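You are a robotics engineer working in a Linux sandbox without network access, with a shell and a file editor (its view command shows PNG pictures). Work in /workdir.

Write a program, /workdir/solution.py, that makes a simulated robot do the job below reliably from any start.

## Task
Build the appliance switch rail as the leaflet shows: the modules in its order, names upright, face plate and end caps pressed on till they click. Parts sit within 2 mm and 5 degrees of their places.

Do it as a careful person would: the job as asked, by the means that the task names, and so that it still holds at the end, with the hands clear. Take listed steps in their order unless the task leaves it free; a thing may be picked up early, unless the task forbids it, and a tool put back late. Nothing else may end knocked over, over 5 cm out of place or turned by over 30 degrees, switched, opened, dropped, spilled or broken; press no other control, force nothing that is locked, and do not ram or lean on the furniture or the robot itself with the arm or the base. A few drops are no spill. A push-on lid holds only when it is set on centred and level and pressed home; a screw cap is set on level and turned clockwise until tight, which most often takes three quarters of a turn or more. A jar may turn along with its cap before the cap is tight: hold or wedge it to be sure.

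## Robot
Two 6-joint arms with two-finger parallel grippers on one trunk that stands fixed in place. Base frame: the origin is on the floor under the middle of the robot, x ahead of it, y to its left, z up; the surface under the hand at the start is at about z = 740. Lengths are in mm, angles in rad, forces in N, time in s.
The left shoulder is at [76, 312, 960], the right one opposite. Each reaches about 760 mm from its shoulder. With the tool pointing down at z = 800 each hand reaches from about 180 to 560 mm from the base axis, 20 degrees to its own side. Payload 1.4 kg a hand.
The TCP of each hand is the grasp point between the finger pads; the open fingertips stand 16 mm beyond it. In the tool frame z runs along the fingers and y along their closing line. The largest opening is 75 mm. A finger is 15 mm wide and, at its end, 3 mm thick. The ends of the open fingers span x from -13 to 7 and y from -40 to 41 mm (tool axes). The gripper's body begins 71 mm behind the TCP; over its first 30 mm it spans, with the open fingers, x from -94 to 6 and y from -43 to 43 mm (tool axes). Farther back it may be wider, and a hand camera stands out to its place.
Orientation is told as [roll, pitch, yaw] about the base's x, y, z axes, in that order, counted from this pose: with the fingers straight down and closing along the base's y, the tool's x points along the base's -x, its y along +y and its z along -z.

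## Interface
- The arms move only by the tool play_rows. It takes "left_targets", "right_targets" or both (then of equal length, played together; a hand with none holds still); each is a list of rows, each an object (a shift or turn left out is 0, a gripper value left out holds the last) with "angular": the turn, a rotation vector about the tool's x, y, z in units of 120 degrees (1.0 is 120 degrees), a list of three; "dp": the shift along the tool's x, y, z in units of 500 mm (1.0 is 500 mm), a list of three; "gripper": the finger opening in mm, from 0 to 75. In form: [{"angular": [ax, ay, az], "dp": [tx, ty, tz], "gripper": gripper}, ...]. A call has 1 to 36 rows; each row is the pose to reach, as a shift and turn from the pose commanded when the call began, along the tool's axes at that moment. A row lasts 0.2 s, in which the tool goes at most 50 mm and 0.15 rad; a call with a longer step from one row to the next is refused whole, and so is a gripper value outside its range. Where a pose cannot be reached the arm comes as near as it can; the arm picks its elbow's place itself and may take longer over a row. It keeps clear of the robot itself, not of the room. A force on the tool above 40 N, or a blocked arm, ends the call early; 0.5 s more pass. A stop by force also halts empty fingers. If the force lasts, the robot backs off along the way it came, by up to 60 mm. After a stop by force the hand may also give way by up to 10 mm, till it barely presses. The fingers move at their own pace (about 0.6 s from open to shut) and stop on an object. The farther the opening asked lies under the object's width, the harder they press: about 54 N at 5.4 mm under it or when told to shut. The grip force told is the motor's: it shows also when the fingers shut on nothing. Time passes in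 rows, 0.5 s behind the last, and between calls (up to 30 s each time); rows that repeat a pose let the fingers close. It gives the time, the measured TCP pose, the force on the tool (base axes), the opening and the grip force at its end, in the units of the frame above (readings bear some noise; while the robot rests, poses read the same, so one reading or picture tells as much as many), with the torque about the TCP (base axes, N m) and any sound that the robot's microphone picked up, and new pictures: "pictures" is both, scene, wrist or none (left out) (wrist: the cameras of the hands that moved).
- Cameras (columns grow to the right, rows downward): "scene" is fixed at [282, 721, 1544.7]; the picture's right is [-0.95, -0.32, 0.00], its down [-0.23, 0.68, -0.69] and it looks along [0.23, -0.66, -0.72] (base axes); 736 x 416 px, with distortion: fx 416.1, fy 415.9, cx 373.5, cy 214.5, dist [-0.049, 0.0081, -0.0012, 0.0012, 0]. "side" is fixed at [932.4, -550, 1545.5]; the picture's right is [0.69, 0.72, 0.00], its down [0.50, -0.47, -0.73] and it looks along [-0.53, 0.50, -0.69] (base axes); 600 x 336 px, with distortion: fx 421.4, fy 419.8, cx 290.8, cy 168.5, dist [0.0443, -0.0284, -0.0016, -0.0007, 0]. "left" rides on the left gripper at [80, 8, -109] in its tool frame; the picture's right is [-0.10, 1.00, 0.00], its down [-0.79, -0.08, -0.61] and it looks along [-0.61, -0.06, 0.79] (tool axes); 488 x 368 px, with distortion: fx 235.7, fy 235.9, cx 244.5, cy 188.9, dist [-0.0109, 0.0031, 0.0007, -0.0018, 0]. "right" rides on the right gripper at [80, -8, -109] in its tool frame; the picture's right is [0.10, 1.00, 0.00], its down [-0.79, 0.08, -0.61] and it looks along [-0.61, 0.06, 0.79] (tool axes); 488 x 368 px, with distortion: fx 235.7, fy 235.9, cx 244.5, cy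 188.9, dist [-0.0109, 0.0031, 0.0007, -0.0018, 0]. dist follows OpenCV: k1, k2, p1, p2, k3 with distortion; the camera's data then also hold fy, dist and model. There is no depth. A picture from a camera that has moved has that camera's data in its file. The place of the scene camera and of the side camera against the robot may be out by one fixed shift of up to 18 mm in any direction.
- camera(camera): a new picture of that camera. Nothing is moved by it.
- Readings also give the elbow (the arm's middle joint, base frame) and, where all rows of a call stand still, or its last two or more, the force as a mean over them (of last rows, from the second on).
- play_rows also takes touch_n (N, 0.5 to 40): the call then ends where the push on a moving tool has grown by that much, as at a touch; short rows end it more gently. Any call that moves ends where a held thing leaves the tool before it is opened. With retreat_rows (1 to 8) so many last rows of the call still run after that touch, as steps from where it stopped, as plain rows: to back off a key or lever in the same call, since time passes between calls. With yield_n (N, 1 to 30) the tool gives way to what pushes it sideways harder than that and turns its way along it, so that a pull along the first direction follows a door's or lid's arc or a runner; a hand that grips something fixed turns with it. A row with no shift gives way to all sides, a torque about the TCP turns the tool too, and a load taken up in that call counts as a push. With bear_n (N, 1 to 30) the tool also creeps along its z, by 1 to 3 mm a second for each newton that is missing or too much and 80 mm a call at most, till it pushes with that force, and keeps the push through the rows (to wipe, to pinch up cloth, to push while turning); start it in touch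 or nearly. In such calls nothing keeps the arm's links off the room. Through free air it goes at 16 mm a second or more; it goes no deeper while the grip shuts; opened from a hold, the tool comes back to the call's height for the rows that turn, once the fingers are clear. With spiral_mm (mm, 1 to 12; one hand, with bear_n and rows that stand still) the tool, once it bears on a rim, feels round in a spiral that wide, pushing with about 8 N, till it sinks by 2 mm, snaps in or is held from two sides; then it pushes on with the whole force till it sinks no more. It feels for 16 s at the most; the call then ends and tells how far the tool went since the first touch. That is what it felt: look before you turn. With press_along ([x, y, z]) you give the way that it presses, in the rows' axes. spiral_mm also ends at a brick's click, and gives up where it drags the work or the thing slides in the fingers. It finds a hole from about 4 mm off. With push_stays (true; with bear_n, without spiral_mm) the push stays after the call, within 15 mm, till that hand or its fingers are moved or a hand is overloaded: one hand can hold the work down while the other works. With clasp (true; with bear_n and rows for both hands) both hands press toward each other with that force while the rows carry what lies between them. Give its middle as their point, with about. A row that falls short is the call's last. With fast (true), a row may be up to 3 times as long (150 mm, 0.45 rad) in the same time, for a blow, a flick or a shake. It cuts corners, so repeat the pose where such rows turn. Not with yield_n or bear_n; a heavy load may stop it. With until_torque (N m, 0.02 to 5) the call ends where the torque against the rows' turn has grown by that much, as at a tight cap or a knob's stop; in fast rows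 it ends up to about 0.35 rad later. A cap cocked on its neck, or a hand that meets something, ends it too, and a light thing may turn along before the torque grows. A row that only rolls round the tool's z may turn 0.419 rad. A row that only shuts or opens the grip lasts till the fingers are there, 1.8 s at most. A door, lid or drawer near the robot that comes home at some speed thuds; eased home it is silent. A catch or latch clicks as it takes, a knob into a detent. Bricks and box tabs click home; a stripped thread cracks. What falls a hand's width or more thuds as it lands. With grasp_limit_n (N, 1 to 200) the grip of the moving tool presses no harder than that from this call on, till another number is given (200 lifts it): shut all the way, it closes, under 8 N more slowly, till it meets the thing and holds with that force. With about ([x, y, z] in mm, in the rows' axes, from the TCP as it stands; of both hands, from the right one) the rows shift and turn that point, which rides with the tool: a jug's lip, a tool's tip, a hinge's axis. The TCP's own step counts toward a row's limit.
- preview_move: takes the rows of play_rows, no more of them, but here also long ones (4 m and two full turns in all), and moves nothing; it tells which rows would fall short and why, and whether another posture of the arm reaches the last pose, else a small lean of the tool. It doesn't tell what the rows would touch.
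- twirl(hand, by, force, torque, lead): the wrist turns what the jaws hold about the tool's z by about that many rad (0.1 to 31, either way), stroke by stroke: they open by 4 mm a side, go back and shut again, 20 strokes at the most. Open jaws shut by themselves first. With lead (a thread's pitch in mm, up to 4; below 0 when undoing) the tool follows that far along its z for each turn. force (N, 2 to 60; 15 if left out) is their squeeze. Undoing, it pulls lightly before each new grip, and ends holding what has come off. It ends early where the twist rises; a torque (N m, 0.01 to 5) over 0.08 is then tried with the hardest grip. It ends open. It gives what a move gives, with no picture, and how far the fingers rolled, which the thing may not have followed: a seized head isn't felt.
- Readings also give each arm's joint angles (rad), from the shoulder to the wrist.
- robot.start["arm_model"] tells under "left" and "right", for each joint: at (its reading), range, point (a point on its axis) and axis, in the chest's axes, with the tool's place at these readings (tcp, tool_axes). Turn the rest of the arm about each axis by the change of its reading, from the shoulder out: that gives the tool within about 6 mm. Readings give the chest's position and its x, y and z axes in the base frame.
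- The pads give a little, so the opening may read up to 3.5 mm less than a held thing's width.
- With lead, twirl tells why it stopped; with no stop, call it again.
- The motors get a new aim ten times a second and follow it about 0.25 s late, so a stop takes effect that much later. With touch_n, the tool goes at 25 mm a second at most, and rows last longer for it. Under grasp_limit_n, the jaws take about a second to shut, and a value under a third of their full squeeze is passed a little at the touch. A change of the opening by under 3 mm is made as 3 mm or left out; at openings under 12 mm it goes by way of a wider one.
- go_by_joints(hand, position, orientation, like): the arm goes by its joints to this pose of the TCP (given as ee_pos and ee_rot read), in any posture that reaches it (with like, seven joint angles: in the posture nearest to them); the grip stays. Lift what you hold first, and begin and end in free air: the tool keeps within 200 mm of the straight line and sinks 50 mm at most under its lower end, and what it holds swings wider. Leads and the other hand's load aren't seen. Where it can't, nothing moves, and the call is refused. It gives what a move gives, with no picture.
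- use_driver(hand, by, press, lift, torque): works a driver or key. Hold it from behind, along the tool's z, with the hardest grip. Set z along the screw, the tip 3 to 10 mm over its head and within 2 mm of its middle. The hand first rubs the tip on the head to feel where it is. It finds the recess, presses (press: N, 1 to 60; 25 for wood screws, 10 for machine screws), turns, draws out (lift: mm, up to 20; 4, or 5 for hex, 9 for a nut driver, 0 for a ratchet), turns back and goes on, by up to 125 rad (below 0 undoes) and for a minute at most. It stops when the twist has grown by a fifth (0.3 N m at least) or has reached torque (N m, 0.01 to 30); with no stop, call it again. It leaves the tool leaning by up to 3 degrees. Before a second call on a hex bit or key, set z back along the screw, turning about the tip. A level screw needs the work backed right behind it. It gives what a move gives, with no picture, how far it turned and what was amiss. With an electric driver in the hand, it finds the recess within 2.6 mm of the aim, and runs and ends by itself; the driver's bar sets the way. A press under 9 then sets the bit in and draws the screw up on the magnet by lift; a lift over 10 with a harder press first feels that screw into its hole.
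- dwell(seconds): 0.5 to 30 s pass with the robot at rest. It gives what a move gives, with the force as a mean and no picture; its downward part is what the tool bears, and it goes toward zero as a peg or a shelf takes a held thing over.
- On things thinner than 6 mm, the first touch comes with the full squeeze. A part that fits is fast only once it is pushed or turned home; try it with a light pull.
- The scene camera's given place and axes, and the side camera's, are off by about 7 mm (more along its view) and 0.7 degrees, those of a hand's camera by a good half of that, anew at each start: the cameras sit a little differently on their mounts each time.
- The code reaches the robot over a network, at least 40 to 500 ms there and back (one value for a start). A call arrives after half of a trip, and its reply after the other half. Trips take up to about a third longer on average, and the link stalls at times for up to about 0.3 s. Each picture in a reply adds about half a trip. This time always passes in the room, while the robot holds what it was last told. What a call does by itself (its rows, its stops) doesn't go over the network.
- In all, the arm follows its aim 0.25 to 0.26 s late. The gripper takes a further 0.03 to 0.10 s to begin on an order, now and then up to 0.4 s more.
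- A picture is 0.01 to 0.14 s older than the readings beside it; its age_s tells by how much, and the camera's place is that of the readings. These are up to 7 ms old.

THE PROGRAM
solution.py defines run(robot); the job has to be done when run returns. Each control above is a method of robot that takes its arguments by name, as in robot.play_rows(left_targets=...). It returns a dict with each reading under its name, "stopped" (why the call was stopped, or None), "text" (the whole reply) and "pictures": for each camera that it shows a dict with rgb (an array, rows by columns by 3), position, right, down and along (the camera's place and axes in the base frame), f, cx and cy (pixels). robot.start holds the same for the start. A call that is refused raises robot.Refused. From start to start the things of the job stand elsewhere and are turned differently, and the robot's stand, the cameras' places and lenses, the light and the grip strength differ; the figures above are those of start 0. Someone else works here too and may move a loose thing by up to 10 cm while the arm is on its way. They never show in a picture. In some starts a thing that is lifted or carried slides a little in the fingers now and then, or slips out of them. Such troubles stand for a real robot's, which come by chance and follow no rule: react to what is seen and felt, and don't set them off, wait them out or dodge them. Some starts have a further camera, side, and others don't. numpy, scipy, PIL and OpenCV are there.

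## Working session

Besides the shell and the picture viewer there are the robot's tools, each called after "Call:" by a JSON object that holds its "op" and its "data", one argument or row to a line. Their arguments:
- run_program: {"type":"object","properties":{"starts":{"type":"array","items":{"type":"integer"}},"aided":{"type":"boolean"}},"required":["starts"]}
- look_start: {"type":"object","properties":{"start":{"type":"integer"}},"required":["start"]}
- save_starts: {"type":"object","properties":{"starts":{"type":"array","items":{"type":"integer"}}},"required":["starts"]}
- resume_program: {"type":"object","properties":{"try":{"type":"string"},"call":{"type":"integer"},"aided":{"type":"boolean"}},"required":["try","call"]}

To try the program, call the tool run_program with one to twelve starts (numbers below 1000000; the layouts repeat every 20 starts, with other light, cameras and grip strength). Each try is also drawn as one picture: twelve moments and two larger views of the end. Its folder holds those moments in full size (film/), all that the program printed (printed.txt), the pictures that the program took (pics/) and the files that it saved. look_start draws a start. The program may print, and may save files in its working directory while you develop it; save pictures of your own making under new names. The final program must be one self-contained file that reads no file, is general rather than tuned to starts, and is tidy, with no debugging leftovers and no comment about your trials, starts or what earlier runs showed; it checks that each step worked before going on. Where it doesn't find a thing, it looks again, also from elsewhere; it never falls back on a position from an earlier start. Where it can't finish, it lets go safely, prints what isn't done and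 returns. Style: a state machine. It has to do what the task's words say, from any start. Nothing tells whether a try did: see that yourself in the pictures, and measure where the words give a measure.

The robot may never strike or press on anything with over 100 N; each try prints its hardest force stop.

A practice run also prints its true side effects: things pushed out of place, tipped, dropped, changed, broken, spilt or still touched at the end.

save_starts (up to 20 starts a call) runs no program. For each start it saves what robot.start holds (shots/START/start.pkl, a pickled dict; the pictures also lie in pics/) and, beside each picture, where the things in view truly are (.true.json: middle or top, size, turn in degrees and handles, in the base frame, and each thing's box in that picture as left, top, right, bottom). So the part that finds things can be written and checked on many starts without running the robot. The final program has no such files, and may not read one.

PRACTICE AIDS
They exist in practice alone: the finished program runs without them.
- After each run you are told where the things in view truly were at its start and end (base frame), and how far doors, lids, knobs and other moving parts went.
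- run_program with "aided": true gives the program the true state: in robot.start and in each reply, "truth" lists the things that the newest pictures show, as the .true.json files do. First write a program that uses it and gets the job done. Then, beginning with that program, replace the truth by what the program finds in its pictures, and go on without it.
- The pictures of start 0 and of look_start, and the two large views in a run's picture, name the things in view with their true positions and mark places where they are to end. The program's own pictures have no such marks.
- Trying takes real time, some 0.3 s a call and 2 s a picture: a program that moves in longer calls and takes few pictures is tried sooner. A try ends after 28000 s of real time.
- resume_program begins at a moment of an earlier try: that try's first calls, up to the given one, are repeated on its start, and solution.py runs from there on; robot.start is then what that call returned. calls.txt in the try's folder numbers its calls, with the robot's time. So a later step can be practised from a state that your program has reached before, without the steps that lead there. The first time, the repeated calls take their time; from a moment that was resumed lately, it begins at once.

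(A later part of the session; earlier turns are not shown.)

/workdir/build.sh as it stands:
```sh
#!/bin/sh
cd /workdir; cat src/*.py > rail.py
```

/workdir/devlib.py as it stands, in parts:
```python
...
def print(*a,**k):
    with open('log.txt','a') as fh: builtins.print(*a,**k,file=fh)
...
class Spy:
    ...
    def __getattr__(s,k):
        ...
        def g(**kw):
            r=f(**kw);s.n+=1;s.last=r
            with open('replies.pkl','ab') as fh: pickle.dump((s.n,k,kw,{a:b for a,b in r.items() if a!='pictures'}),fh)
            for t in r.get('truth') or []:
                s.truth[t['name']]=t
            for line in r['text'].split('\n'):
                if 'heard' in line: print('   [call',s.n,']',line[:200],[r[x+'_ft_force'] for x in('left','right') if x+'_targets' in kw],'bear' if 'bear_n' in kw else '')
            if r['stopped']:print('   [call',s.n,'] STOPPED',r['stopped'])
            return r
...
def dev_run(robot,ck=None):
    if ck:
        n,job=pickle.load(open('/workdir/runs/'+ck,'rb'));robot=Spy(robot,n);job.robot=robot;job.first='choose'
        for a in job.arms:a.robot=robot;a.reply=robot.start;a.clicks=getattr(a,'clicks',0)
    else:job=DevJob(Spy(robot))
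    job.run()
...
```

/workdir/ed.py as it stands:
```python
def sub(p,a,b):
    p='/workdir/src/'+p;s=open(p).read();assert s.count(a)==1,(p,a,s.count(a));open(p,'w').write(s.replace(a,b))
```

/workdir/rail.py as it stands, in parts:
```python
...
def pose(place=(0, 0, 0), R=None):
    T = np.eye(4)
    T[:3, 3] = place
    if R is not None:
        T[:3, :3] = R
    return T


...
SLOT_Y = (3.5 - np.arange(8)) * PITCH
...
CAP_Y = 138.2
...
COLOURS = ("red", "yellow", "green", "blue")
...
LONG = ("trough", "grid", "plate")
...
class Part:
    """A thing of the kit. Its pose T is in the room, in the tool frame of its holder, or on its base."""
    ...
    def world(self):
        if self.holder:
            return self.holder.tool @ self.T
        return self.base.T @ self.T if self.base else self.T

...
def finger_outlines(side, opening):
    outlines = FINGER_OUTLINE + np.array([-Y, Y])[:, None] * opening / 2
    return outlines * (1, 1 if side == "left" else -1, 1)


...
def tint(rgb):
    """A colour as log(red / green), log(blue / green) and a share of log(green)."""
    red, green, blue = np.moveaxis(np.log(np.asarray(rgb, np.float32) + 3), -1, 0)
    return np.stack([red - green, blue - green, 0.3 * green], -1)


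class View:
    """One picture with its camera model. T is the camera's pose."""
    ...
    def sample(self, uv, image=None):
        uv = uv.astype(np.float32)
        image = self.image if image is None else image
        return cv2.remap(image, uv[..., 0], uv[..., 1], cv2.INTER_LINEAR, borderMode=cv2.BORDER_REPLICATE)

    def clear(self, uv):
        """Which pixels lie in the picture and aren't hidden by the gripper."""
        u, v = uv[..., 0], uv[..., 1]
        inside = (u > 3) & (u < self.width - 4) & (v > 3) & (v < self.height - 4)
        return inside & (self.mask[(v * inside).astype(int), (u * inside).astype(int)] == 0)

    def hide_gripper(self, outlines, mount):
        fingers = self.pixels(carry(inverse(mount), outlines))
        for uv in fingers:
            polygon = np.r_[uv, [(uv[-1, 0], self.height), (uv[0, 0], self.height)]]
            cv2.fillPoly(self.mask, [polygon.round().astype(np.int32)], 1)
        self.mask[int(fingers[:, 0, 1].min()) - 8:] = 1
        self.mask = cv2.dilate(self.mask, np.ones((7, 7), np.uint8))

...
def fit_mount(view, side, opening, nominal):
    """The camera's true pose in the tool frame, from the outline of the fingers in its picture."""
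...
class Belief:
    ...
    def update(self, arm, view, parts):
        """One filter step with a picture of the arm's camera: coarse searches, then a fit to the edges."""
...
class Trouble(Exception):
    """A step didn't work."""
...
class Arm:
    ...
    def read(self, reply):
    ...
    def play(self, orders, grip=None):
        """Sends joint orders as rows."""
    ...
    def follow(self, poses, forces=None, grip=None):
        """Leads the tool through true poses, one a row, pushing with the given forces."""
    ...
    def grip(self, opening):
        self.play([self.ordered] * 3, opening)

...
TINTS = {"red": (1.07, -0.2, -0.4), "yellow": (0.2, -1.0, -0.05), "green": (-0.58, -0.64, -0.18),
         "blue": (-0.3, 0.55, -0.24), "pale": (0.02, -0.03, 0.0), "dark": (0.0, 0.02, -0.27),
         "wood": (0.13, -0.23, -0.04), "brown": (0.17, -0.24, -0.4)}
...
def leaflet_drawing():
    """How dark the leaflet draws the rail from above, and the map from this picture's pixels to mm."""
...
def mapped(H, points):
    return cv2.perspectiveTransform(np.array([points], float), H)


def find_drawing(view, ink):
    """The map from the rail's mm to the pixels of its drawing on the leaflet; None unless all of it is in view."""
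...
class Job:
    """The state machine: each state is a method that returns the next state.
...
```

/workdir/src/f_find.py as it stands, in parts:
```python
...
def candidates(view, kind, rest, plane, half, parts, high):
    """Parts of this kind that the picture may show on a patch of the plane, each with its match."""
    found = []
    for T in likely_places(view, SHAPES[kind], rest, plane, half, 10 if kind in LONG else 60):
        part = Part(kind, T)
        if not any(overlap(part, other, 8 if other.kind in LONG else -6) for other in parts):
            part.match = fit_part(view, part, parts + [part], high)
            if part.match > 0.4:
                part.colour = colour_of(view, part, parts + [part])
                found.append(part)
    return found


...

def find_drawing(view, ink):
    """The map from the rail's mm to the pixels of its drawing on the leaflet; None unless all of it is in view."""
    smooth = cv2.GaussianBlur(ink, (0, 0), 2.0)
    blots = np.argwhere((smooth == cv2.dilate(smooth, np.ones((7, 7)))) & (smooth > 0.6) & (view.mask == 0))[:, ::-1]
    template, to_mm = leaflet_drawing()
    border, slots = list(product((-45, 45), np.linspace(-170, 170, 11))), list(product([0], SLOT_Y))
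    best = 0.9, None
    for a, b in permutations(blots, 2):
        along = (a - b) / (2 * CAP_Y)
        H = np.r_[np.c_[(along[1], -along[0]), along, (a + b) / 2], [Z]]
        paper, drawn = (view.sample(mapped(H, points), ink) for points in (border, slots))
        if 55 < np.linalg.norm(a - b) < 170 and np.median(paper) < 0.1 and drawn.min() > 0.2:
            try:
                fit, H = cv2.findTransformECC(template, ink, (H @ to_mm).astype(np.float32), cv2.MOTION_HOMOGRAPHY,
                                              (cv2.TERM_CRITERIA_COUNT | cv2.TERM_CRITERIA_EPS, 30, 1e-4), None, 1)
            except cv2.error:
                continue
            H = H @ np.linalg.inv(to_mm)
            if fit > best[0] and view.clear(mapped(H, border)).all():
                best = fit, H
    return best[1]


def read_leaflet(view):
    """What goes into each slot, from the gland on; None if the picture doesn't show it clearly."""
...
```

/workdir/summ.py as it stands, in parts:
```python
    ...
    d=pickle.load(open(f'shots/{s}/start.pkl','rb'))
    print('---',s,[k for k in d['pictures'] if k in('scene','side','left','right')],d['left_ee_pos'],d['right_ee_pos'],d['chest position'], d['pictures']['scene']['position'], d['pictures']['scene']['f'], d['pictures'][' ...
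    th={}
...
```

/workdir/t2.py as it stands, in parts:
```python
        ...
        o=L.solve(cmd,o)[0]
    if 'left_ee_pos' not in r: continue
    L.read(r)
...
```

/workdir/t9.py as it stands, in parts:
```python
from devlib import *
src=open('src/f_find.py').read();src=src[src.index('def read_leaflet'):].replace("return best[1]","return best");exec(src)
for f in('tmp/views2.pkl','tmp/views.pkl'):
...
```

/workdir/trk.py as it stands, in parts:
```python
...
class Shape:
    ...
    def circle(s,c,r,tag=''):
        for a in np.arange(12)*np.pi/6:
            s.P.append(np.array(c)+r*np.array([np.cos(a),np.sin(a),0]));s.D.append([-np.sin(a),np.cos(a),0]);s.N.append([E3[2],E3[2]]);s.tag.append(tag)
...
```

```bash
cd /workdir; cat > lf7.py <<'E'
import glob,json,cv2,numpy as np,sys,pickle
from rail import *
import rail
def load(f):
    d=json.load(open(f));d['rgb']=cv2.imread(f[:-4]+'png')[...,::-1].copy();return d
def leaf_pics(run):
    out=[]
    for f in sorted(glob.glob(f'{run}/pics/0[1-4]*t.json')):
        d=json.load(open(f))
        if d['along'][2]>-0.25 and d['position'][2]>840 and d['position'][0]>450: out.append(f)
    return out
if __name__=='__main__':
    n=[]
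    for run in sorted(glob.glob('runs/03[789]_*')+glob.glob('runs/040_*')):
        n.append((run.split('start')[1],len(leaf_pics(run))))
    print([x for x in n if x[1]!=1], len(n))
E
python3 lf7.py
```

```text
[('1001', 6), ('1004', 5), ('1005', 5), ('1012', 2), ('1018', 5), ('377124', 5), ('455665', 5), ('771908', 2), ('81761', 6), ('904329', 0), ('158872', 2), ('812278', 5)] 40
```

```bash
cd /workdir; cat > lf8.py <<'E'
from lf7 import *
NOM={s:None for s in('left','right')}
def mount(side):
    s=1 if side=='left' else -1
    u,_,vt=np.linalg.svd(np.array([[-.1*s,1,0],[-.79,-.08*s,-.61],[-.61,-.06*s,.79]]).T)
    return pose((80,8*s,-109),u@vt)
MC={}
def getview(f):
    side='left' if 'left' in f else 'right';run=f.split('/pics')[0]
    if (run,side) not in MC:MC[run,side]=fit_mount(View(load(f'{run}/pics/000_{side}.json')),side,75,mount(side))
    v=View(load(f));v.hide_gripper(finger_outlines(side,75),MC[run,side]);return v
def diag(view):
    rgb = cv2.GaussianBlur(view.rgb, (0, 0), 1.0)
    shade = tint(rgb) - tint(cv2.morphologyEx(cv2.GaussianBlur(rgb, (0, 0), 1.5), cv2.MORPH_CLOSE, np.ones((31, 31))))
    ink = -shade[..., 2] / 0.3
    H = find_drawing(view, ink)
    if H is None: return 'noH'
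    hues = np.array([TINTS[name][:2] for name in COLOURS]);hues /= np.linalg.norm(hues, axis=1, keepdims=True)
    strength = view.sample(mapped(H, [(0, y) for y in SLOT_Y]), shade)[0][:, :2] @ hues.T
    slots = dict(zip(strength.argmax(0), COLOURS))
    clarity = strength.max(0).min() - np.abs(np.delete(strength, list(slots), 0)).max()
    gland, far_end = view.sample(mapped(H, [(0, 161), (0, -161)]), ink)[0]
    return f'{list(map(int,strength.argmax(0)))} max {strength.max(0).round(2)} cl {clarity:.2f} gl {gland-far_end:.2f}'
if __name__=='__main__':
    for st in (1001,1004,1005,1018,377124,81761,812278):
        run=glob.glob(f'runs/0[34]*_start{st}')[0]
        for f in leaf_pics(run): print(st,f.split('/')[-1][:-5],diag(getview(f)))
E
python3 lf8.py
```

```text
1001 023_left [4, 4, 4, 2] max [0.01 0.04 0.03 0.03] cl -0.01 gl 0.86
1001 025_left [0, 4, 4, 2] max [0.01 0.03 0.02 0.04] cl -0.01 gl 0.73
1001 028_left [0, 4, 4, 2] max [0.01 0.03 0.02 0.04] cl -0.00 gl 0.82
1001 030_left [0, 4, 4, 2] max [0.03 0.04 0.02 0.03] cl -0.00 gl 0.66
1001 034_right [0, 4, 6, 2] max [0.96 0.96 0.74 0.62] cl 0.58 gl 1.46
1001 038_left [0, 4, 4, 2] max [0.04 0.06 0.03 0.04] cl 0.01 gl 0.73
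1004 023_left [0, 4, 6, 2] max [0.03 0.03 0.03 0.03] cl 0.00 gl 0.73
1004 025_left [0, 4, 6, 2] max [0.02 0.02 0.01 0.04] cl -0.01 gl 0.70
1004 028_left [0, 4, 6, 2] max [0.03 0.02 0.01 0.02] cl -0.00 gl 0.61
1004 030_left [4, 4, 6, 2] max [0.02 0.04 0.04 0.05] cl 0.01 gl 0.62
1004 034_right [0, 4, 6, 2] max [0.85 0.84 0.6  0.58] cl 0.52 gl 1.30
1005 023_left [0, 4, 6, 2] max [0.03 0.03 0.03 0.03] cl -0.00 gl 0.77
1005 025_left [4, 4, 6, 2] max [0.02 0.01 0.01 0.04] cl -0.01 gl 0.85
1005 028_left [0, 4, 6, 2] max [0.05 0.04 0.02 0.04] cl 0.00 gl 0.77
1005 030_left noH
1005 034_right [0, 4, 6, 2] max [0.84 0.87 0.66 0.56] cl 0.51 gl 1.25
1018 023_left [4, 0, 2, 6] max [0.05 0.02 0.   0.01] cl -0.03 gl 0.82
1018 025_left [0, 4, 4, 2] max [0.02 0.04 0.03 0.03] cl -0.00 gl 0.75
1018 028_left [0, 4, 6, 2] max [0.04 0.04 0.02 0.04] cl 0.01 gl 0.68
1018 030_left [0, 4, 4, 2] max [0.06 0.04 0.02 0.04] cl 0.00 gl 0.66
1018 034_right [0, 4, 6, 2] max [0.87 0.89 0.65 0.52] cl 0.43 gl 1.34
377124 024_left [0, 4, 6, 2] max [0.02 0.03 0.03 0.05] cl -0.01 gl 0.75
377124 026_left [4, 4, 4, 2] max [0.01 0.03 0.02 0.05] cl -0.02 gl 0.89
377124 029_left [0, 4, 1, 2] max [0.03 0.01 0.01 0.04] cl -0.02 gl 0.59
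377124 031_left [0, 4, 4, 2] max [0.01 0.05 0.04 0.06] cl -0.02 gl 0.77
377124 035_right [0, 4, 6, 2] max [0.81 0.83 0.64 0.56] cl 0.51 gl 1.25
81761 023_left [4, 4, 4, 2] max [0.01 0.05 0.03 0.04] cl -0.02 gl 0.80
81761 025_left [0, 4, 4, 2] max [0.01 0.02 0.01 0.04] cl -0.01 gl 0.68
81761 028_left [4, 4, 6, 2] max [0.01 0.01 0.02 0.03] cl -0.01 gl 0.77
81761 030_left [0, 4, 6, 2] max [0.74 0.68 0.51 0.45] cl 0.39 gl 1.13
81761 033_left [0, 4, 6, 2] max [0.05 0.04 0.04 0.04] cl 0.02 gl 0.71
81761 035_left [0, 4, 6, 2] max [0.04 0.03 0.04 0.04] cl 0.02 gl 0.74
812278 023_left [0, 4, 6, 2] max [0.05 0.04 0.03 0.01] cl -0.02 gl 0.76
812278 025_left [0, 4, 6, 2] max [0.04 0.04 0.02 0.02] cl -0.00 gl 0.84
812278 028_left [0, 4, 6, 2] max [0.03 0.04 0.03 0.03] cl 0.01 gl 0.74
812278 030_left [4, 4, 6, 2] max [0.05 0.05 0.01 0.02] cl -0.02 gl 0.74
812278 034_right [0, 4, 6, 2] max [0.77 0.74 0.54 0.46] cl 0.39 gl 1.16
```

```bash
cd /workdir; cat > lf9.py <<'E'
from lf8 import *
l=[]
for f in ['runs/040_start812278/pics/023_left.json','runs/040_start812278/pics/028_left.json','runs/037_start1005/pics/030_left.json']:
    view=getview(f)
    rgb = cv2.GaussianBlur(view.rgb, (0, 0), 1.0)
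    shade = tint(rgb) - tint(cv2.morphologyEx(cv2.GaussianBlur(rgb, (0, 0), 1.5), cv2.MORPH_CLOSE, np.ones((31, 31))))
    H=find_drawing(view,-shade[...,2]/.3)
    im=cv2.resize(view.rgb[:200,:280,::-1].copy(),None,fx=1.8,fy=1.8,interpolation=cv2.INTER_CUBIC)
    if H is not None:
        for u in mapped(H,[(0,y) for y in SLOT_Y]+[(x,y) for x in(-26,26) for y in(-151,151)])[0]:cv2.circle(im,tuple(np.round(u*1.8).astype(int)),2,(255,0,255),-1)
    l.append(im)
cv2.imwrite('tmp/f.jpg',np.hstack(l))
E
python3 lf9.py
```

```text
(no output)
```

View /workdir/tmp/f.jpg

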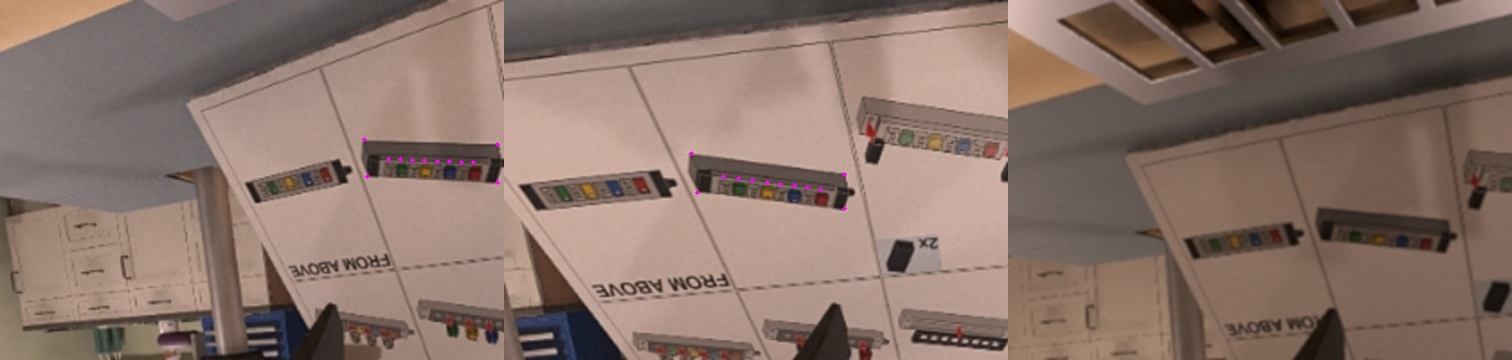

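```bash
cd /workdir; cat > lf10.py <<'E'
from lf8 import *
def cands(view,thr=0.6,lo=55,pap=0.1,dr=0.2,sig=2.0):
    rgb = cv2.GaussianBlur(view.rgb, (0, 0), 1.0)
    shade = tint(rgb) - tint(cv2.morphologyEx(cv2.GaussianBlur(rgb, (0, 0), 1.5), cv2.MORPH_CLOSE, np.ones((31, 31))))
    ink = -shade[..., 2] / 0.3
    smooth = cv2.GaussianBlur(ink, (0, 0), sig)
    blots = np.argwhere((smooth == cv2.dilate(smooth, np.ones((7, 7)))) & (smooth > thr) & (view.mask == 0))[:, ::-1]
    template, to_mm = leaflet_drawing()
    border, slots = list(product((-45, 45), np.linspace(-170, 170, 11))), list(product([0], SLOT_Y))
    out=[]
    for a, b in permutations(blots, 2):
        along = (a - b) / (2 * CAP_Y)
        H = np.r_[np.c_[(along[1], -along[0]), along, (a + b) / 2], [Z]]
        paper, drawn = (view.sample(mapped(H, points), ink) for points in (border, slots))
        if lo < np.linalg.norm(a - b) < 170 and np.median(paper) < pap and drawn.min() > dr:
            try: fit, H = cv2.findTransformECC(template, ink, (H @ to_mm).astype(np.float32), cv2.MOTION_HOMOGRAPHY,(cv2.TERM_CRITERIA_COUNT | cv2.TERM_CRITERIA_EPS, 30, 1e-4), None, 1)
            except cv2.error: continue
            H = H @ np.linalg.inv(to_mm)
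            hues = np.array([TINTS[name][:2] for name in COLOURS]);hues /= np.linalg.norm(hues, axis=1, keepdims=True)
            strength = view.sample(mapped(H, [(0, y) for y in SLOT_Y]), shade)[0][:, :2] @ hues.T
            sl = dict(zip(strength.argmax(0), COLOURS))
            clarity = strength.max(0).min() - np.abs(np.delete(strength, list(sl), 0)).max()
            g, fe = view.sample(mapped(H, [(0, 161), (0, -161)]), ink)[0]
            out.append((fit,float(np.linalg.norm(a-b)),clarity,g-fe,list(map(int,strength.argmax(0))),bool(view.clear(mapped(H, border)).all())))
    return out
if __name__=='__main__':
  for st in (1001,1005,812278):
    run=glob.glob(f'runs/0[34]*_start{st}')[0]
    for f in leaf_pics(run)[:4]:
        c=[x for x in cands(getview(f),lo=35) if x[2]>0.15]
        print(st,f.split('/')[-1][:-5],[f'fit {x[0]:.2f} d {x[1]:.0f} cl {x[2]:.2f} gl {x[3]:.2f} {x[4]} {x[5]}' for x in sorted(c,reverse=True)[:2]])
E
python3 lf10.py
```

```text
1001 023_left ['fit 0.95 d 52 cl 0.39 gl 1.14 [0, 4, 6, 2] True', 'fit 0.91 d 52 cl 0.36 gl -0.91 [7, 3, 1, 5] True']
1001 025_left []
1001 028_left []
1001 030_left ['fit 0.95 d 54 cl 0.40 gl 1.12 [0, 4, 6, 2] True', 'fit 0.91 d 54 cl 0.37 gl -0.89 [7, 3, 1, 5] True']
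1005 023_left ['fit 0.95 d 55 cl 0.38 gl 1.01 [0, 4, 6, 2] True', 'fit 0.91 d 55 cl 0.36 gl -0.70 [7, 3, 1, 5] True']
1005 025_left ['fit 0.94 d 44 cl 0.22 gl 0.90 [0, 4, 6, 2] True', 'fit 0.90 d 44 cl 0.26 gl -0.50 [7, 3, 1, 5] True']
1005 028_left ['fit 0.88 d 68 cl 0.24 gl 0.65 [0, 5, 5, 3] False']
1005 030_left ['fit 0.95 d 55 cl 0.36 gl 0.99 [0, 4, 6, 2] True', 'fit 0.91 d 55 cl 0.34 gl -0.68 [7, 3, 1, 5] True']
812278 023_left ['fit 0.95 d 49 cl 0.35 gl 1.13 [0, 4, 6, 2] True', 'fit 0.91 d 49 cl 0.28 gl -0.81 [7, 3, 1, 5] True']
812278 025_left []
812278 028_left ['fit 0.95 d 73 cl 0.45 gl 1.21 [0, 4, 6, 2] False', 'fit 0.91 d 73 cl 0.43 gl -1.12 [7, 3, 1, 5] False']
812278 030_left ['fit 0.95 d 47 cl 0.31 gl 0.98 [0, 4, 6, 2] True', 'fit 0.91 d 47 cl 0.27 gl -0.67 [7, 3, 1, 5] True']
```

```bash
cd /workdir; python3 - <<'E'
from ed import sub
sub('f_find.py','''def find_drawing(view, ink):
    """The map from the rail's mm to the pixels of its drawing on the leaflet; None unless all of it is in view."""''','''def find_drawings(view, ink):
    """Maps from the rail's mm to the pixels of whole drawings that look like it from above, best first."""''')
sub('f_find.py','''    best = 0.9, None
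    for a, b in permutations(blots, 2):''','''    found = []
    for a, b in permutations(blots, 2):''')
sub('f_find.py','if 55 < np','if 42 < np')
sub('f_find.py','''            if fit > best[0] and view.clear(mapped(H, border)).all():
                best = fit, H
    return best[1]
''','''            if fit > 0.92 and view.clear(mapped(H, border)).all():
                found.append((fit, H))
    return [H for _, H in sorted(found, key=lambda entry: -entry[0])]
''')
s=open('src/f_find.py').read()
i=s.index('    H = find_drawing(view, ink)')
s=s[:i]+'''    hues = np.array([TINTS[name][:2] for name in COLOURS])
    hues /= np.linalg.norm(hues, axis=1, keepdims=True)
    for H in find_drawings(view, ink):
        strength = view.sample(mapped(H, [(0, y) for y in SLOT_Y]), shade)[0][:, :2] @ hues.T
        slots = dict(zip(strength.argmax(0), COLOURS))
        clarity = strength.max(0).min() - np.abs(np.delete(strength, list(slots), 0)).max()
        gland, far_end = view.sample(mapped(H, [(0, 161), (0, -161)]), ink)[0]
        if len(slots) == len(COLOURS) and clarity > 0.25 and gland > far_end + 0.5:
            return [slots.get(slot, "pale") for slot in range(len(SLOT_Y))]
    return None


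'''
open('src/f_find.py','w').write(s)
E
./build.sh; cat > lf11.py <<'E'
from lf8 import *
import collections,time
ok=['red','pale','blue','pale','yellow','pale','green','pale']
C=collections.Counter();t=time.time();first=collections.Counter()
for run in sorted(glob.glob('runs/03[02789]_*')+glob.glob('runs/040_*')):
    fs=[f for f in sorted(glob.glob(f'{run}/pics/0[1-4]*t.json')) if json.load(open(f))['along'][2]>-0.55]
    lp=leaf_pics(run);k=None
    for f in fs:
        r=read_leaflet(getview(f));res='none' if r is None else 'ok' if r==ok else 'WRONG'
        C[f in lp,res]+=1
        if res=='WRONG':print(f,r)
        if f in lp and res=='ok' and k is None:k=lp.index(f)
    first[k]+=1
print(C,first,time.time()-t)
E
python3 lf11.py
```

```text
Counter({(False, 'none'): 646, (True, 'ok'): 86, (True, 'none'): 38, (False, 'ok'): 35}) Counter({0: 60, None: 2, 4: 1, 1: 1}) 376.28961873054504
```

```bash
cd /workdir; python3 - <<'E'
import json
d=json.load(open('shots/3/pics/'+[f for f in __import__('os').listdir('shots/3/pics') if 'scene.true' in f][0]))
t=d if isinstance(d,list) else d.get('things',d)
print([x for x in t if 'plate' in x['name']][0])
E
cat > droplib.py <<'E'
"""practice only: lets go of a part on purpose in mid-carry"""
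from devlib import *
import devlib,rail
class Enough(Exception):pass
D=dict(want=None,rng=None,n=0,views=[])
_bring=rail.bring
def bring(arm,T):
    part=arm.held;spec=D['want'](part,D['rng'])
    if spec is None:return _bring(arm,T)
    lo,hi=spec;follow=arm.follow
    def cut(poses,forces=None,grip=None):
        del arm.follow
        k=int(D['rng'].integers(lo,min(hi,len(poses)-1)+1));w=arm.opening+D['rng'].choice([4,6,10])
        poses=list(poses[:k+3]);play=arm.robot.play_rows
        def rows(**kw):
            key=arm.side+'_targets';r=kw[key];i=len(r)-min(3,len(r)-1)
            kw[key]=[dict(x,gripper=float(w if j>=i else 0)) for j,x in enumerate(r)]
            return play(**kw)
        arm.robot.play_rows=rows
        try:arm.follow(poses)
        except Trouble:pass
        finally:del arm.robot.play_rows
        arm.grip(0);D['n']+=1;D['views']=[]
        print(f'   DROPPED {part.name} row {k} w {w:.0f}')
        raise Trouble('dropped on purpose')
    arm.follow=cut
    return _bring(arm,T)
rail.bring=bring
_lf=Job.look_from
def look_from(s,*a):
    v=_lf(s,*a)
    if D['n'] and s.missing:
        D['views'].append(v)
        names={'plate':'plate','grid':'grid','cap':'cap'}
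        k,c=s.missing[0];key=names.get(k) or ('fuse' if c=='pale' else c)
        tr=[t for t in s.robot.last.get('truth') or [] if key in t['name']]
        if tr:D['truth']=tr
        if len(D['views'])==1:print('   TRUTH',[(t['centre'],t['yaw']+90,t['tilt']) for t in tr])
        parts=[(p.kind,p.colour,p.world.copy()) for p in s.belief.parts]
        vs=[dict(rgb=x.rgb,focal=x.focal,centre=x.centre,dist=x.dist,T=x.T,mask=x.mask,wood=x.wood_tint) for x in D['views']]
        pickle.dump(dict(views=vs,parts=parts,missing=list(s.missing),last=s.last_seen,truth=D.get('truth')),open(f'drop{D["n"]:02d}.pkl','wb'))
        if D.get('stop') and len(D['views'])>=D['stop']:raise Enough
    return v
Job.look_from=look_from
def drop_run(robot,want,stop=None,ck=None):
    D.update(want=want,stop=stop,rng=np.random.default_rng(int(abs(robot.start['left_ee_pos'][0])*1000+abs(robot.start['right_ee_pos'][1])*77)))
    try:dev_run(robot,ck)
    except Enough:print('ENOUGH')
E
cat > solution.py <<'E'
import sys;sys.path.insert(0,'/workdir')
from droplib import *
def run(robot):
    def want(part,rng):
        if D['n']>=6: raise Enough
        return (3,8) if part.kind=='plate' else (3,5) if part.kind=='grid' else None
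    def want2(part,rng):
        if part.kind=='plate' and 'skip' not in D: D['skip']=rng.random()<0.35
        if part.kind=='plate' and D['skip']: return None
        if part.kind not in LONG: raise Enough
        return want(part,rng)
    drop_run(robot,want2,stop=4)
E
```

```text
{'name': 'face plate', 'centre': [656.0, 45.0, 767.0], 'size': [250.0, 54.0, 14.0], 'yaw': -90.0, 'tilt': 0, 'foot_top_z': [760.0, 774.0], 'box': [255, 273, 391, 342]}
```

Call:
{"op": "run_program", "data": {
  "starts": [2000,2001,2002,2003,2004,2005,2006,2007],
  "aided": true
}}

```text
start 2000: the program ran to its end; ended at 64 s after 35 calls; force stops 0; side effects: none; picture: runs/041_start2000/film.png
truly, at the start (base frame, mm): module grid middle [571.0, 45.0, 768.0], turned -90.0 degrees; red hob module middle [493.0, -225.0, 774.0], turned -90.0 degrees; white fuse module middle [493.0, 250.0, 774.0], turned -90.0 degrees; blue fridge module middle [568.0, 415.0, 774.0], turned -90.0 degrees; white fuse module middle [493.0, 380.0, 774.0], turned -90.0 degrees; yellow hood module middle [493.0, 315.0, 774.0], turned -90.0 degrees; white fuse module middle [568.0, -325.0, 774.0], turned -90.0 degrees; green washer module middle [493.0, -160.0, 774.0], turned -90.0 degrees; white fuse module middle [493.0, -290.0, 774.0], turned -90.0 degrees; face plate middle [656.0, 45.0, 767.0], turned -90.0 degrees; end cap middle [493.0, 445.0, 766.0], turned -90.0 degrees; end cap middle [493.0, -355.0, 766.0], turned -90.0 degrees; aluminium trough middle [484.0, 56.0, 769.0], turned -90.0 degrees; switch kit board middle [568.0, 45.0, 751.0], turned -90.0 degrees
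truly, at the end (base frame, mm): module grid middle [571.0, 45.0, 768.0], turned -90.0 degrees; red hob module middle [493.0, -225.0, 774.0], turned -90.0 degrees; white fuse module middle [493.0, 250.0, 774.0], turned -90.0 degrees; blue fridge module middle [568.0, 415.0, 774.0], turned -90.0 degrees; white fuse module middle [493.0, 380.0, 774.0], turned -90.0 degrees; yellow hood module middle [493.0, 315.0, 774.0], turned -90.0 degrees; white fuse module middle [568.0, -325.0, 774.0], turned -90.0 degrees; green washer module middle [493.0, -160.0, 774.0], turned -90.0 degrees; white fuse module middle [493.0, -290.0, 774.0], turned -90.0 degrees; face plate middle [617.0, 61.0, 775.0], turned -90.0 degrees; end cap middle [493.0, 445.0, 766.0], turned -90.0 degrees; end cap middle [493.0, -355.0, 766.0], turned -90.0 degrees; aluminium trough middle [484.0, 55.0, 769.0], turned -90.0 degrees; switch kit board middle [568.0, 45.0, 751.0], turned -90.0 degrees; switch rail leaflet middle [826.0, 117.0, 873.0], turned -91.0 degrees
truly, parts that move: laser bracket slides from 0 (shut) to 160 (open) mm: -0 at the start, -0 to -0 on the way, -0 at the end
Setback: dropped on purpose

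start 2001: the program ran to its end; ended at 134 s after 78 calls; force stops 0; side effects: none; picture: runs/041_start2001/film.png
truly, at the start (base frame, mm): module grid middle [571.0, 45.0, 768.0], turned -90.0 degrees; red hob module middle [493.0, -225.0, 774.0], turned -90.0 degrees; white fuse module middle [493.0, 250.0, 774.0], turned -90.0 degrees; blue fridge module middle [568.0, 415.0, 774.0], turned -90.0 degrees; white fuse module middle [493.0, 380.0, 774.0], turned -90.0 degrees; yellow hood module middle [493.0, 315.0, 774.0], turned -90.0 degrees; white fuse module middle [568.0, -325.0, 774.0], turned -90.0 degrees; green washer module middle [493.0, -160.0, 774.0], turned -90.0 degrees; white fuse module middle [493.0, -290.0, 774.0], turned -90.0 degrees; face plate middle [656.0, 45.0, 767.0], turned -90.0 degrees; end cap middle [493.0, 445.0, 766.0], turned -90.0 degrees; end cap middle [493.0, -355.0, 766.0], turned -90.0 degrees; aluminium trough middle [484.0, 56.0, 769.0], turned -90.0 degrees; switch kit board middle [568.0, 45.0, 751.0], turned -90.0 degrees
truly, at the end (base frame, mm): module grid middle [570.0, 45.0, 768.0], turned -90.0 degrees; red hob module middle [493.0, -225.0, 774.0], turned -90.0 degrees; white fuse module middle [493.0, 250.0, 774.0], turned -90.0 degrees; blue fridge module middle [568.0, 415.0, 774.0], turned -90.0 degrees; white fuse module middle [493.0, 380.0, 774.0], turned -90.0 degrees; yellow hood module middle [493.0, 315.0, 774.0], turned -90.0 degrees; white fuse module middle [568.0, -325.0, 774.0], turned -90.0 degrees; green washer module middle [493.0, -160.0, 774.0], turned -90.0 degrees; white fuse module middle [493.0, -290.0, 774.0], turned -90.0 degrees; face plate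 middle [609.0, 69.0, 775.0], turned -93.0 degrees; end cap middle [493.0, 445.0, 766.0], turned -90.0 degrees; end cap middle [493.0, -355.0, 766.0], turned -90.0 degrees; aluminium trough middle [484.0, 55.0, 769.0], turned -90.0 degrees; switch kit board middle [568.0, 45.0, 751.0], turned -90.0 degrees; switch rail leaflet middle [813.0, -9.0, 873.0], turned -89.0 degrees
truly, parts that move: laser bracket slides from 0 (shut) to 160 (open) mm: -0 at the start, -0 to -0 on the way, -0 at the end
Setback: dropped on purpose
Setback: dropped on purpose
Setback: dropped on purpose
Setback: dropped on purpose

start 2002: the program ran to its end; ended at 109 s after 55 calls; force stops 0; side effects: none; picture: runs/041_start2002/film.png
truly, at the start (base frame, mm): module grid middle [571.0, 45.0, 768.0], turned -90.0 degrees; red hob module middle [493.0, -225.0, 774.0], turned -90.0 degrees; white fuse module middle [493.0, 250.0, 774.0], turned -90.0 degrees; blue fridge module middle [568.0, 415.0, 774.0], turned -90.0 degrees; white fuse module middle [493.0, 380.0, 774.0], turned -90.0 degrees; yellow hood module middle [493.0, 315.0, 774.0], turned -90.0 degrees; white fuse module middle [568.0, -325.0, 774.0], turned -90.0 degrees; green washer module middle [493.0, -160.0, 774.0], turned -90.0 degrees; white fuse module middle [493.0, -290.0, 774.0], turned -90.0 degrees; face plate middle [656.0, 45.0, 767.0], turned -90.0 degrees; end cap middle [493.0, 445.0, 766.0], turned -90.0 degrees; end cap middle [493.0, -355.0, 766.0], turned -90.0 degrees
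truly, at the end (base frame, mm): module grid middle [537.0, 45.0, 768.0], turned -89.0 degrees; red hob module middle [493.0, -225.0, 774.0], turned -90.0 degrees; white fuse module middle [493.0, 250.0, 774.0], turned -90.0 degrees; blue fridge module middle [568.0, 415.0, 774.0], turned -90.0 degrees; white fuse module middle [493.0, 380.0, 774.0], turned -90.0 degrees; yellow hood module middle [493.0, 315.0, 774.0], turned -90.0 degrees; white fuse module middle [568.0, -325.0, 774.0], turned -90.0 degrees; green washer module middle [493.0, -160.0, 774.0], turned -90.0 degrees; white fuse module middle [493.0, -290.0, 774.0], turned -90.0 degrees; face plate middle [388.0, 214.0, 747.0], turned -90.0 degrees; end cap middle [493.0, 445.0, 766.0], turned -90.0 degrees; end cap middle [493.0, -355.0, 766.0], turned -90.0 degrees; aluminium trough middle [484.0, 56.0, 769.0], turned -90.0 degrees; switch kit board middle [568.0, 45.0, 751.0], turned -90.0 degrees
truly, parts that move: laser bracket slides from 0 (shut) to 160 (open) mm: -0 at the start, -0 to -0 on the way, -0 at the end
Setback: dropped on purpose
Setback: the grid isn't where it was

start 2003: the program ran to its end; ended at 181 s after 102 calls; force stops 0; side effects: none; picture: runs/041_start2003/film.png
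truly, at the start (base frame, mm): module grid middle [571.0, 45.0, 768.0], turned -90.0 degrees; red hob module middle [493.0, -225.0, 774.0], turned -90.0 degrees; white fuse module middle [493.0, 250.0, 774.0], turned -90.0 degrees; blue fridge module middle [568.0, 415.0, 774.0], turned -90.0 degrees; white fuse module middle [493.0, 380.0, 774.0], turned -90.0 degrees; yellow hood module middle [493.0, 315.0, 774.0], turned -90.0 degrees; white fuse module middle [568.0, -325.0, 774.0], turned -90.0 degrees; green washer module middle [493.0, -160.0, 774.0], turned -90.0 degrees; white fuse module middle [493.0, -290.0, 774.0], turned -90.0 degrees; face plate middle [656.0, 45.0, 767.0], turned -90.0 degrees; end cap middle [493.0, 445.0, 766.0], turned -90.0 degrees; end cap middle [493.0, -355.0, 766.0], turned -90.0 degrees; aluminium trough middle [484.0, 56.0, 769.0], turned -90.0 degrees; switch kit board middle [568.0, 45.0, 751.0], turned -90.0 degrees
truly, at the end (base frame, mm): module grid middle [534.0, 47.0, 780.0], turned -90.0 degrees; red hob module middle [493.0, -225.0, 774.0], turned -90.0 degrees; white fuse module middle [493.0, 250.0, 774.0], turned -90.0 degrees; blue fridge module middle [568.0, 415.0, 774.0], turned -90.0 degrees; white fuse module middle [493.0, 380.0, 774.0], turned -90.0 degrees; yellow hood module middle [493.0, 315.0, 774.0], turned -90.0 degrees; white fuse module middle [568.0, -325.0, 774.0], turned -90.0 degrees; green washer module middle [493.0, -160.0, 774.0], turned -90.0 degrees; white fuse module middle [493.0, -290.0, 774.0], turned -90.0 degrees; face plate middle [388.0, 214.0, 747.0], turned -90.0 degrees; end cap middle [493.0, 445.0, 766.0], turned -90.0 degrees; end cap middle [493.0, -355.0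, 766.0], turned -90.0 degrees; aluminium trough middle [484.0, 56.0, 769.0], turned -90.0 degrees; switch kit board middle [568.0, 45.0, 751.0], turned -90.0 degrees
truly, parts that move: laser bracket slides from 0 (shut) to 160 (open) mm: -0 at the start, -0 to -0 on the way, -0 at the end
Setback: dropped on purpose
Setback: dropped on purpose
Setback: the grid isn't where it was
Setback: dropped on purpose
Setback: the grid isn't where it was
Setback: dropped on purpose
Setback: the grid isn't where it was

start 2004: the program ran to its end; ended at 101 s after 55 calls; force stops 0; side effects: none; picture: runs/041_start2004/film.png
truly, at the start (base frame, mm): module grid middle [571.0, 45.0, 768.0], turned -90.0 degrees; red hob module middle [493.0, -225.0, 774.0], turned -90.0 degrees; white fuse module middle [493.0, 250.0, 774.0], turned -90.0 degrees; blue fridge module middle [568.0, 415.0, 774.0], turned -90.0 degrees; white fuse module middle [493.0, 380.0, 774.0], turned -90.0 degrees; yellow hood module middle [493.0, 315.0, 774.0], turned -90.0 degrees; white fuse module middle [568.0, -325.0, 774.0], turned -90.0 degrees; green washer module middle [493.0, -160.0, 774.0], turned -90.0 degrees; white fuse module middle [493.0, -290.0, 774.0], turned -90.0 degrees; face plate middle [656.0, 45.0, 767.0], turned -90.0 degrees; end cap middle [493.0, 445.0, 766.0], turned -90.0 degrees; end cap middle [493.0, -355.0, 766.0], turned -90.0 degrees; aluminium trough middle [484.0, 56.0, 769.0], turned -90.0 degrees; switch kit board middle [568.0, 45.0, 751.0], turned -90.0 degrees
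truly, at the end (base frame, mm): module grid middle [525.0, 44.0, 778.0], turned -90.0 degrees; red hob module middle [493.0, -225.0, 774.0], turned -90.0 degrees; white fuse module middle [493.0, 250.0, 774.0], turned -90.0 degrees; blue fridge module middle [568.0, 415.0, 774.0], turned -90.0 degrees; white fuse module middle [493.0, 380.0, 774.0], turned -90.0 degrees; yellow hood module middle [493.0, 315.0, 774.0], turned -90.0 degrees; white fuse module middle [568.0, -325.0, 774.0], turned -90.0 degrees; green washer module middle [493.0, -160.0, 774.0], turned -90.0 degrees; white fuse module middle [493.0, -290.0, 774.0], turned -90.0 degrees; face plate middle [388.0, 214.0, 747.0], turned -90.0 degrees; end cap middle [493.0, 445.0, 766.0], turned -90.0 degrees; end cap middle [493.0, -355.0, 766.0], turned -90.0 degrees; aluminium trough middle [484.0, 55.0, 769.0], turned -90.0 degrees; switch kit board middle [568.0, 45.0, 751.0], turned -90.0 degrees
truly, parts that move: laser bracket slides from 0 (shut) to 160 (open) mm: -0 at the start, -0 to -0 on the way, -0 at the end
Setback: dropped on purpose
Setback: the grid isn't where it was

start 2005: the program ran to its end; ended at 80 s after 46 calls; force stops 0; side effects: none; picture: runs/041_start2005/film.png
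truly, at the start (base frame, mm): module grid middle [571.0, 45.0, 768.0], turned -90.0 degrees; red hob module middle [493.0, -225.0, 774.0], turned -90.0 degrees; white fuse module middle [493.0, 250.0, 774.0], turned -90.0 degrees; blue fridge module middle [568.0, 415.0, 774.0], turned -90.0 degrees; white fuse module middle [493.0, 380.0, 774.0], turned -90.0 degrees; yellow hood module middle [493.0, 315.0, 774.0], turned -90.0 degrees; white fuse module middle [568.0, -325.0, 774.0], turned -90.0 degrees; green washer module middle [493.0, -160.0, 774.0], turned -90.0 degrees; white fuse module middle [493.0, -290.0, 774.0], turned -90.0 degrees; face plate middle [656.0, 45.0, 767.0], turned -90.0 degrees; end cap middle [493.0, 445.0, 766.0], turned -90.0 degrees; end cap middle [493.0, -355.0, 766.0], turned -90.0 degrees; aluminium trough middle [484.0, 56.0, 769.0], turned -90.0 degrees; switch kit board middle [568.0, 45.0, 751.0], turned -90.0 degrees
truly, at the end (base frame, mm): module grid middle [571.0, 45.0, 768.0], turned -90.0 degrees; red hob module middle [493.0, -225.0, 774.0], turned -90.0 degrees; white fuse module middle [492.0, 251.0, 774.0], turned -91.0 degrees; blue fridge module middle [568.0, 415.0, 774.0], turned -90.0 degrees; white fuse module middle [493.0, 380.0, 774.0], turned -90.0 degrees; yellow hood module middle [493.0, 315.0, 774.0], turned -90.0 degrees; white fuse module middle [568.0, -325.0, 774.0], turned -90.0 degrees; green washer module middle [493.0, -160.0, 774.0], turned -90.0 degrees; white fuse module middle [493.0, -290.0, 774.0], turned -90.0 degrees; face plate middle [527.0, 126.0, 793.0], turned -90.0 degrees; end cap middle [493.0, 445.0, 766.0], turned -90.0 degrees; end cap middle [493.0, -355.0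, 766.0], turned -90.0 degrees; aluminium trough middle [484.0, 55.0, 769.0], turned -90.0 degrees; switch kit board middle [568.0, 45.0, 751.0], turned -90.0 degrees
truly, parts that move: laser bracket slides from 0 (shut) to 160 (open) mm: -0 at the start, -0 to -0 on the way, -0 at the end
Setback: dropped on purpose
Setback: dropped on purpose

start 2006: the program ran to its end; ended at 64 s after 39 calls; force stops 0; side effects: none; picture: runs/041_start2006/film.png
truly, at the start (base frame, mm): module grid middle [571.0, 45.0, 768.0], turned -90.0 degrees; red hob module middle [493.0, -225.0, 774.0], turned -90.0 degrees; white fuse module middle [493.0, 250.0, 774.0], turned -90.0 degrees; blue fridge module middle [568.0, 415.0, 774.0], turned -90.0 degrees; white fuse module middle [493.0, 380.0, 774.0], turned -90.0 degrees; yellow hood module middle [493.0, 315.0, 774.0], turned -90.0 degrees; white fuse module middle [568.0, -325.0, 774.0], turned -90.0 degrees; green washer module middle [493.0, -160.0, 774.0], turned -90.0 degrees; white fuse module middle [493.0, -290.0, 774.0], turned -90.0 degrees; face plate middle [656.0, 45.0, 767.0], turned -90.0 degrees; end cap middle [493.0, 445.0, 766.0], turned -90.0 degrees; end cap middle [493.0, -355.0, 766.0], turned -90.0 degrees; aluminium trough middle [484.0, 56.0, 769.0], turned -90.0 degrees; switch kit board middle [568.0, 45.0, 751.0], turned -90.0 degrees
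truly, at the end (base frame, mm): module grid middle [571.0, 45.0, 768.0], turned -90.0 degrees; red hob module middle [493.0, -225.0, 774.0], turned -90.0 degrees; white fuse module middle [493.0, 250.0, 774.0], turned -90.0 degrees; blue fridge module middle [568.0, 415.0, 774.0], turned -90.0 degrees; white fuse module middle [493.0, 380.0, 774.0], turned -90.0 degrees; yellow hood module middle [493.0, 315.0, 774.0], turned -90.0 degrees; white fuse module middle [568.0, -325.0, 774.0], turned -90.0 degrees; green washer module middle [493.0, -160.0, 774.0], turned -90.0 degrees; white fuse module middle [493.0, -290.0, 774.0], turned -90.0 degrees; face plate middle [617.0, 68.0, 775.0], turned -90.0 degrees; end cap middle [493.0, 445.0, 766.0], turned -90.0 degrees; end cap middle [493.0, -355.0, 766.0], turned -90.0 degrees; aluminium trough middle [484.0, 55.0, 769.0], turned -90.0 degrees; switch kit board middle [568.0, 45.0, 751.0], turned -90.0 degrees; switch rail leaflet middle [849.0, 103.0, 873.0], turned -84.0 degrees
truly, parts that move: laser bracket slides from 0 (shut) to 160 (open) mm: -0 at the start, -0 to -0 on the way, -0 at the end
Setback: dropped on purpose

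start 2007: the program ran to its end; ended at 67 s after 38 calls; force stops 0; side effects: none; picture: runs/041_start2007/film.png
truly, at the start (base frame, mm): module grid middle [571.0, 45.0, 768.0], turned -90.0 degrees; red hob module middle [493.0, -225.0, 774.0], turned -90.0 degrees; white fuse module middle [493.0, 250.0, 774.0], turned -90.0 degrees; blue fridge module middle [568.0, 415.0, 774.0], turned -90.0 degrees; white fuse module middle [493.0, 380.0, 774.0], turned -90.0 degrees; yellow hood module middle [493.0, 315.0, 774.0], turned -90.0 degrees; white fuse module middle [568.0, -325.0, 774.0], turned -90.0 degrees; green washer module middle [493.0, -160.0, 774.0], turned -90.0 degrees; white fuse module middle [493.0, -290.0, 774.0], turned -90.0 degrees; face plate middle [656.0, 45.0, 767.0], turned -90.0 degrees; end cap middle [493.0, 445.0, 766.0], turned -90.0 degrees; end cap middle [493.0, -355.0, 766.0], turned -90.0 degrees; aluminium trough middle [484.0, 56.0, 769.0], turned -90.0 degrees; switch kit board middle [568.0, 45.0, 751.0], turned -90.0 degrees
truly, at the end (base frame, mm): module grid middle [571.0, 45.0, 768.0], turned -90.0 degrees; red hob module middle [493.0, -225.0, 774.0], turned -90.0 degrees; white fuse module middle [493.0, 250.0, 774.0], turned -90.0 degrees; blue fridge module middle [568.0, 415.0, 774.0], turned -90.0 degrees; white fuse module middle [493.0, 380.0, 774.0], turned -90.0 degrees; yellow hood module middle [493.0, 315.0, 774.0], turned -90.0 degrees; white fuse module middle [568.0, -325.0, 774.0], turned -90.0 degrees; green washer module middle [493.0, -160.0, 774.0], turned -90.0 degrees; white fuse module middle [493.0, -290.0, 774.0], turned -90.0 degrees; face plate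 middle [627.0, 61.0, 767.0], turned -90.0 degrees; end cap middle [493.0, 445.0, 766.0], turned -90.0 degrees; end cap middle [493.0, -355.0, 766.0], turned -90.0 degrees; aluminium trough middle [484.0, 55.0, 769.0], turned -90.0 degrees; switch kit board middle [568.0, 45.0, 751.0], turned -90.0 degrees; switch rail leaflet middle [844.0, 40.0, 873.0], turned -97.0 degrees
truly, parts that move: laser bracket slides from 0 (shut) to 160 (open) mm: -0 at the start, -0 to -0 on the way, -0 at the end
Setback: dropped on purpose
```

```bash
cd /workdir; for r in runs/041_*; do echo $r; grep -A1 DROPPED $r/log.txt | grep DROP | tr -d '\n'; echo; grep TRUTH $r/log.txt | tr -d '\n' | cut -c1-300; echo; done; cat > dv.py <<'E'
import pickle,glob,cv2,numpy as np
from devlib import *
def load_drop(f):
    d=pickle.load(open(f,'rb'));views=[]
    for v in d['views']:
        V=View(dict(rgb=v['rgb'],f=v['focal'][0],fy=v['focal'][1],cx=v['centre'][0]+.5,cy=v['centre'][1]+.5,dist=v['dist'],position=v['T'][:3,3],right=v['T'][:3,0],down=v['T'][:3,1],along=v['T'][:3,2]))
        V.mask,V.wood_tint=v['mask'],v['wood'];views.append(V)
    parts=[Part(k,T,c) for k,c,T in d['parts']]
    return d,views,parts
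if __name__=='__main__':
    l=[]
    for f in sorted(glob.glob('runs/041_*/drop*.pkl')):
        d,views,parts=load_drop(f)
        if len(views)==4:
            im=views[0].rgb[:230,:,::-1].copy();cv2.putText(im,f[14:-4],(3,14),0,.45,(0,255,255),1);l.append(im)
    while len(l)%3:l.append(l[0]*0)
    cv2.imwrite('tmp/f.jpg',np.vstack([np.hstack(l[i:i+3]) for i in range(0,len(l),3)]))
E
python3 dv.py
```

```text
runs/041_start2000
   DROPPED face plate row 5 w 48
   TRUTH [([617.0, 61.0, 775.0], 0.0, 18)]

runs/041_start2001
   DROPPED face plate row 3 w 48   DROPPED face plate row 3 w 52   DROPPED face plate row 3 w 46   DROPPED face plate row 5 w 46
   TRUTH [([649.0, 48.0, 767.0], -1.0, 0)]   TRUTH [([641.0, 52.0, 767.0], -2.0, 0)]   TRUTH [([638.0, 52.0, 767.0], -2.0, 0)]   TRUTH [([609.0, 69.0, 775.0], -3.0, 18)]

runs/041_start2002
   DROPPED grid row 5 w 64
   TRUTH [([537.0, 45.0, 768.0], 1.0, 0)]

runs/041_start2003
   DROPPED grid row 5 w 66   DROPPED grid row 4 w 70   DROPPED grid row 3 w 66   DROPPED grid row 5 w 64
   TRUTH [([565.0, 49.0, 768.0], 1.0, 0)]   TRUTH [([562.0, 49.0, 768.0], 2.0, 0)]   TRUTH [([560.0, 48.0, 768.0], 2.0, 0)]   TRUTH [([534.0, 47.0, 780.0], 0.0, 34)]

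runs/041_start2004
   DROPPED grid row 5 w 70
   TRUTH [([525.0, 44.0, 778.0], 0.0, 59)]

runs/041_start2005
   DROPPED face plate row 3 w 49   DROPPED face plate row 8 w 53
   TRUTH [([650.0, 46.0, 767.0], -1.0, 0)]   TRUTH [([527.0, 126.0, 793.0], 0.0, 23)]

runs/041_start2006
   DROPPED face plate row 5 w 47
   TRUTH [([617.0, 68.0, 775.0], 0.0, 18)]

runs/041_start2007
   DROPPED face plate row 5 w 53
   TRUTH [([627.0, 61.0, 767.0], 0.0, 0)]
```

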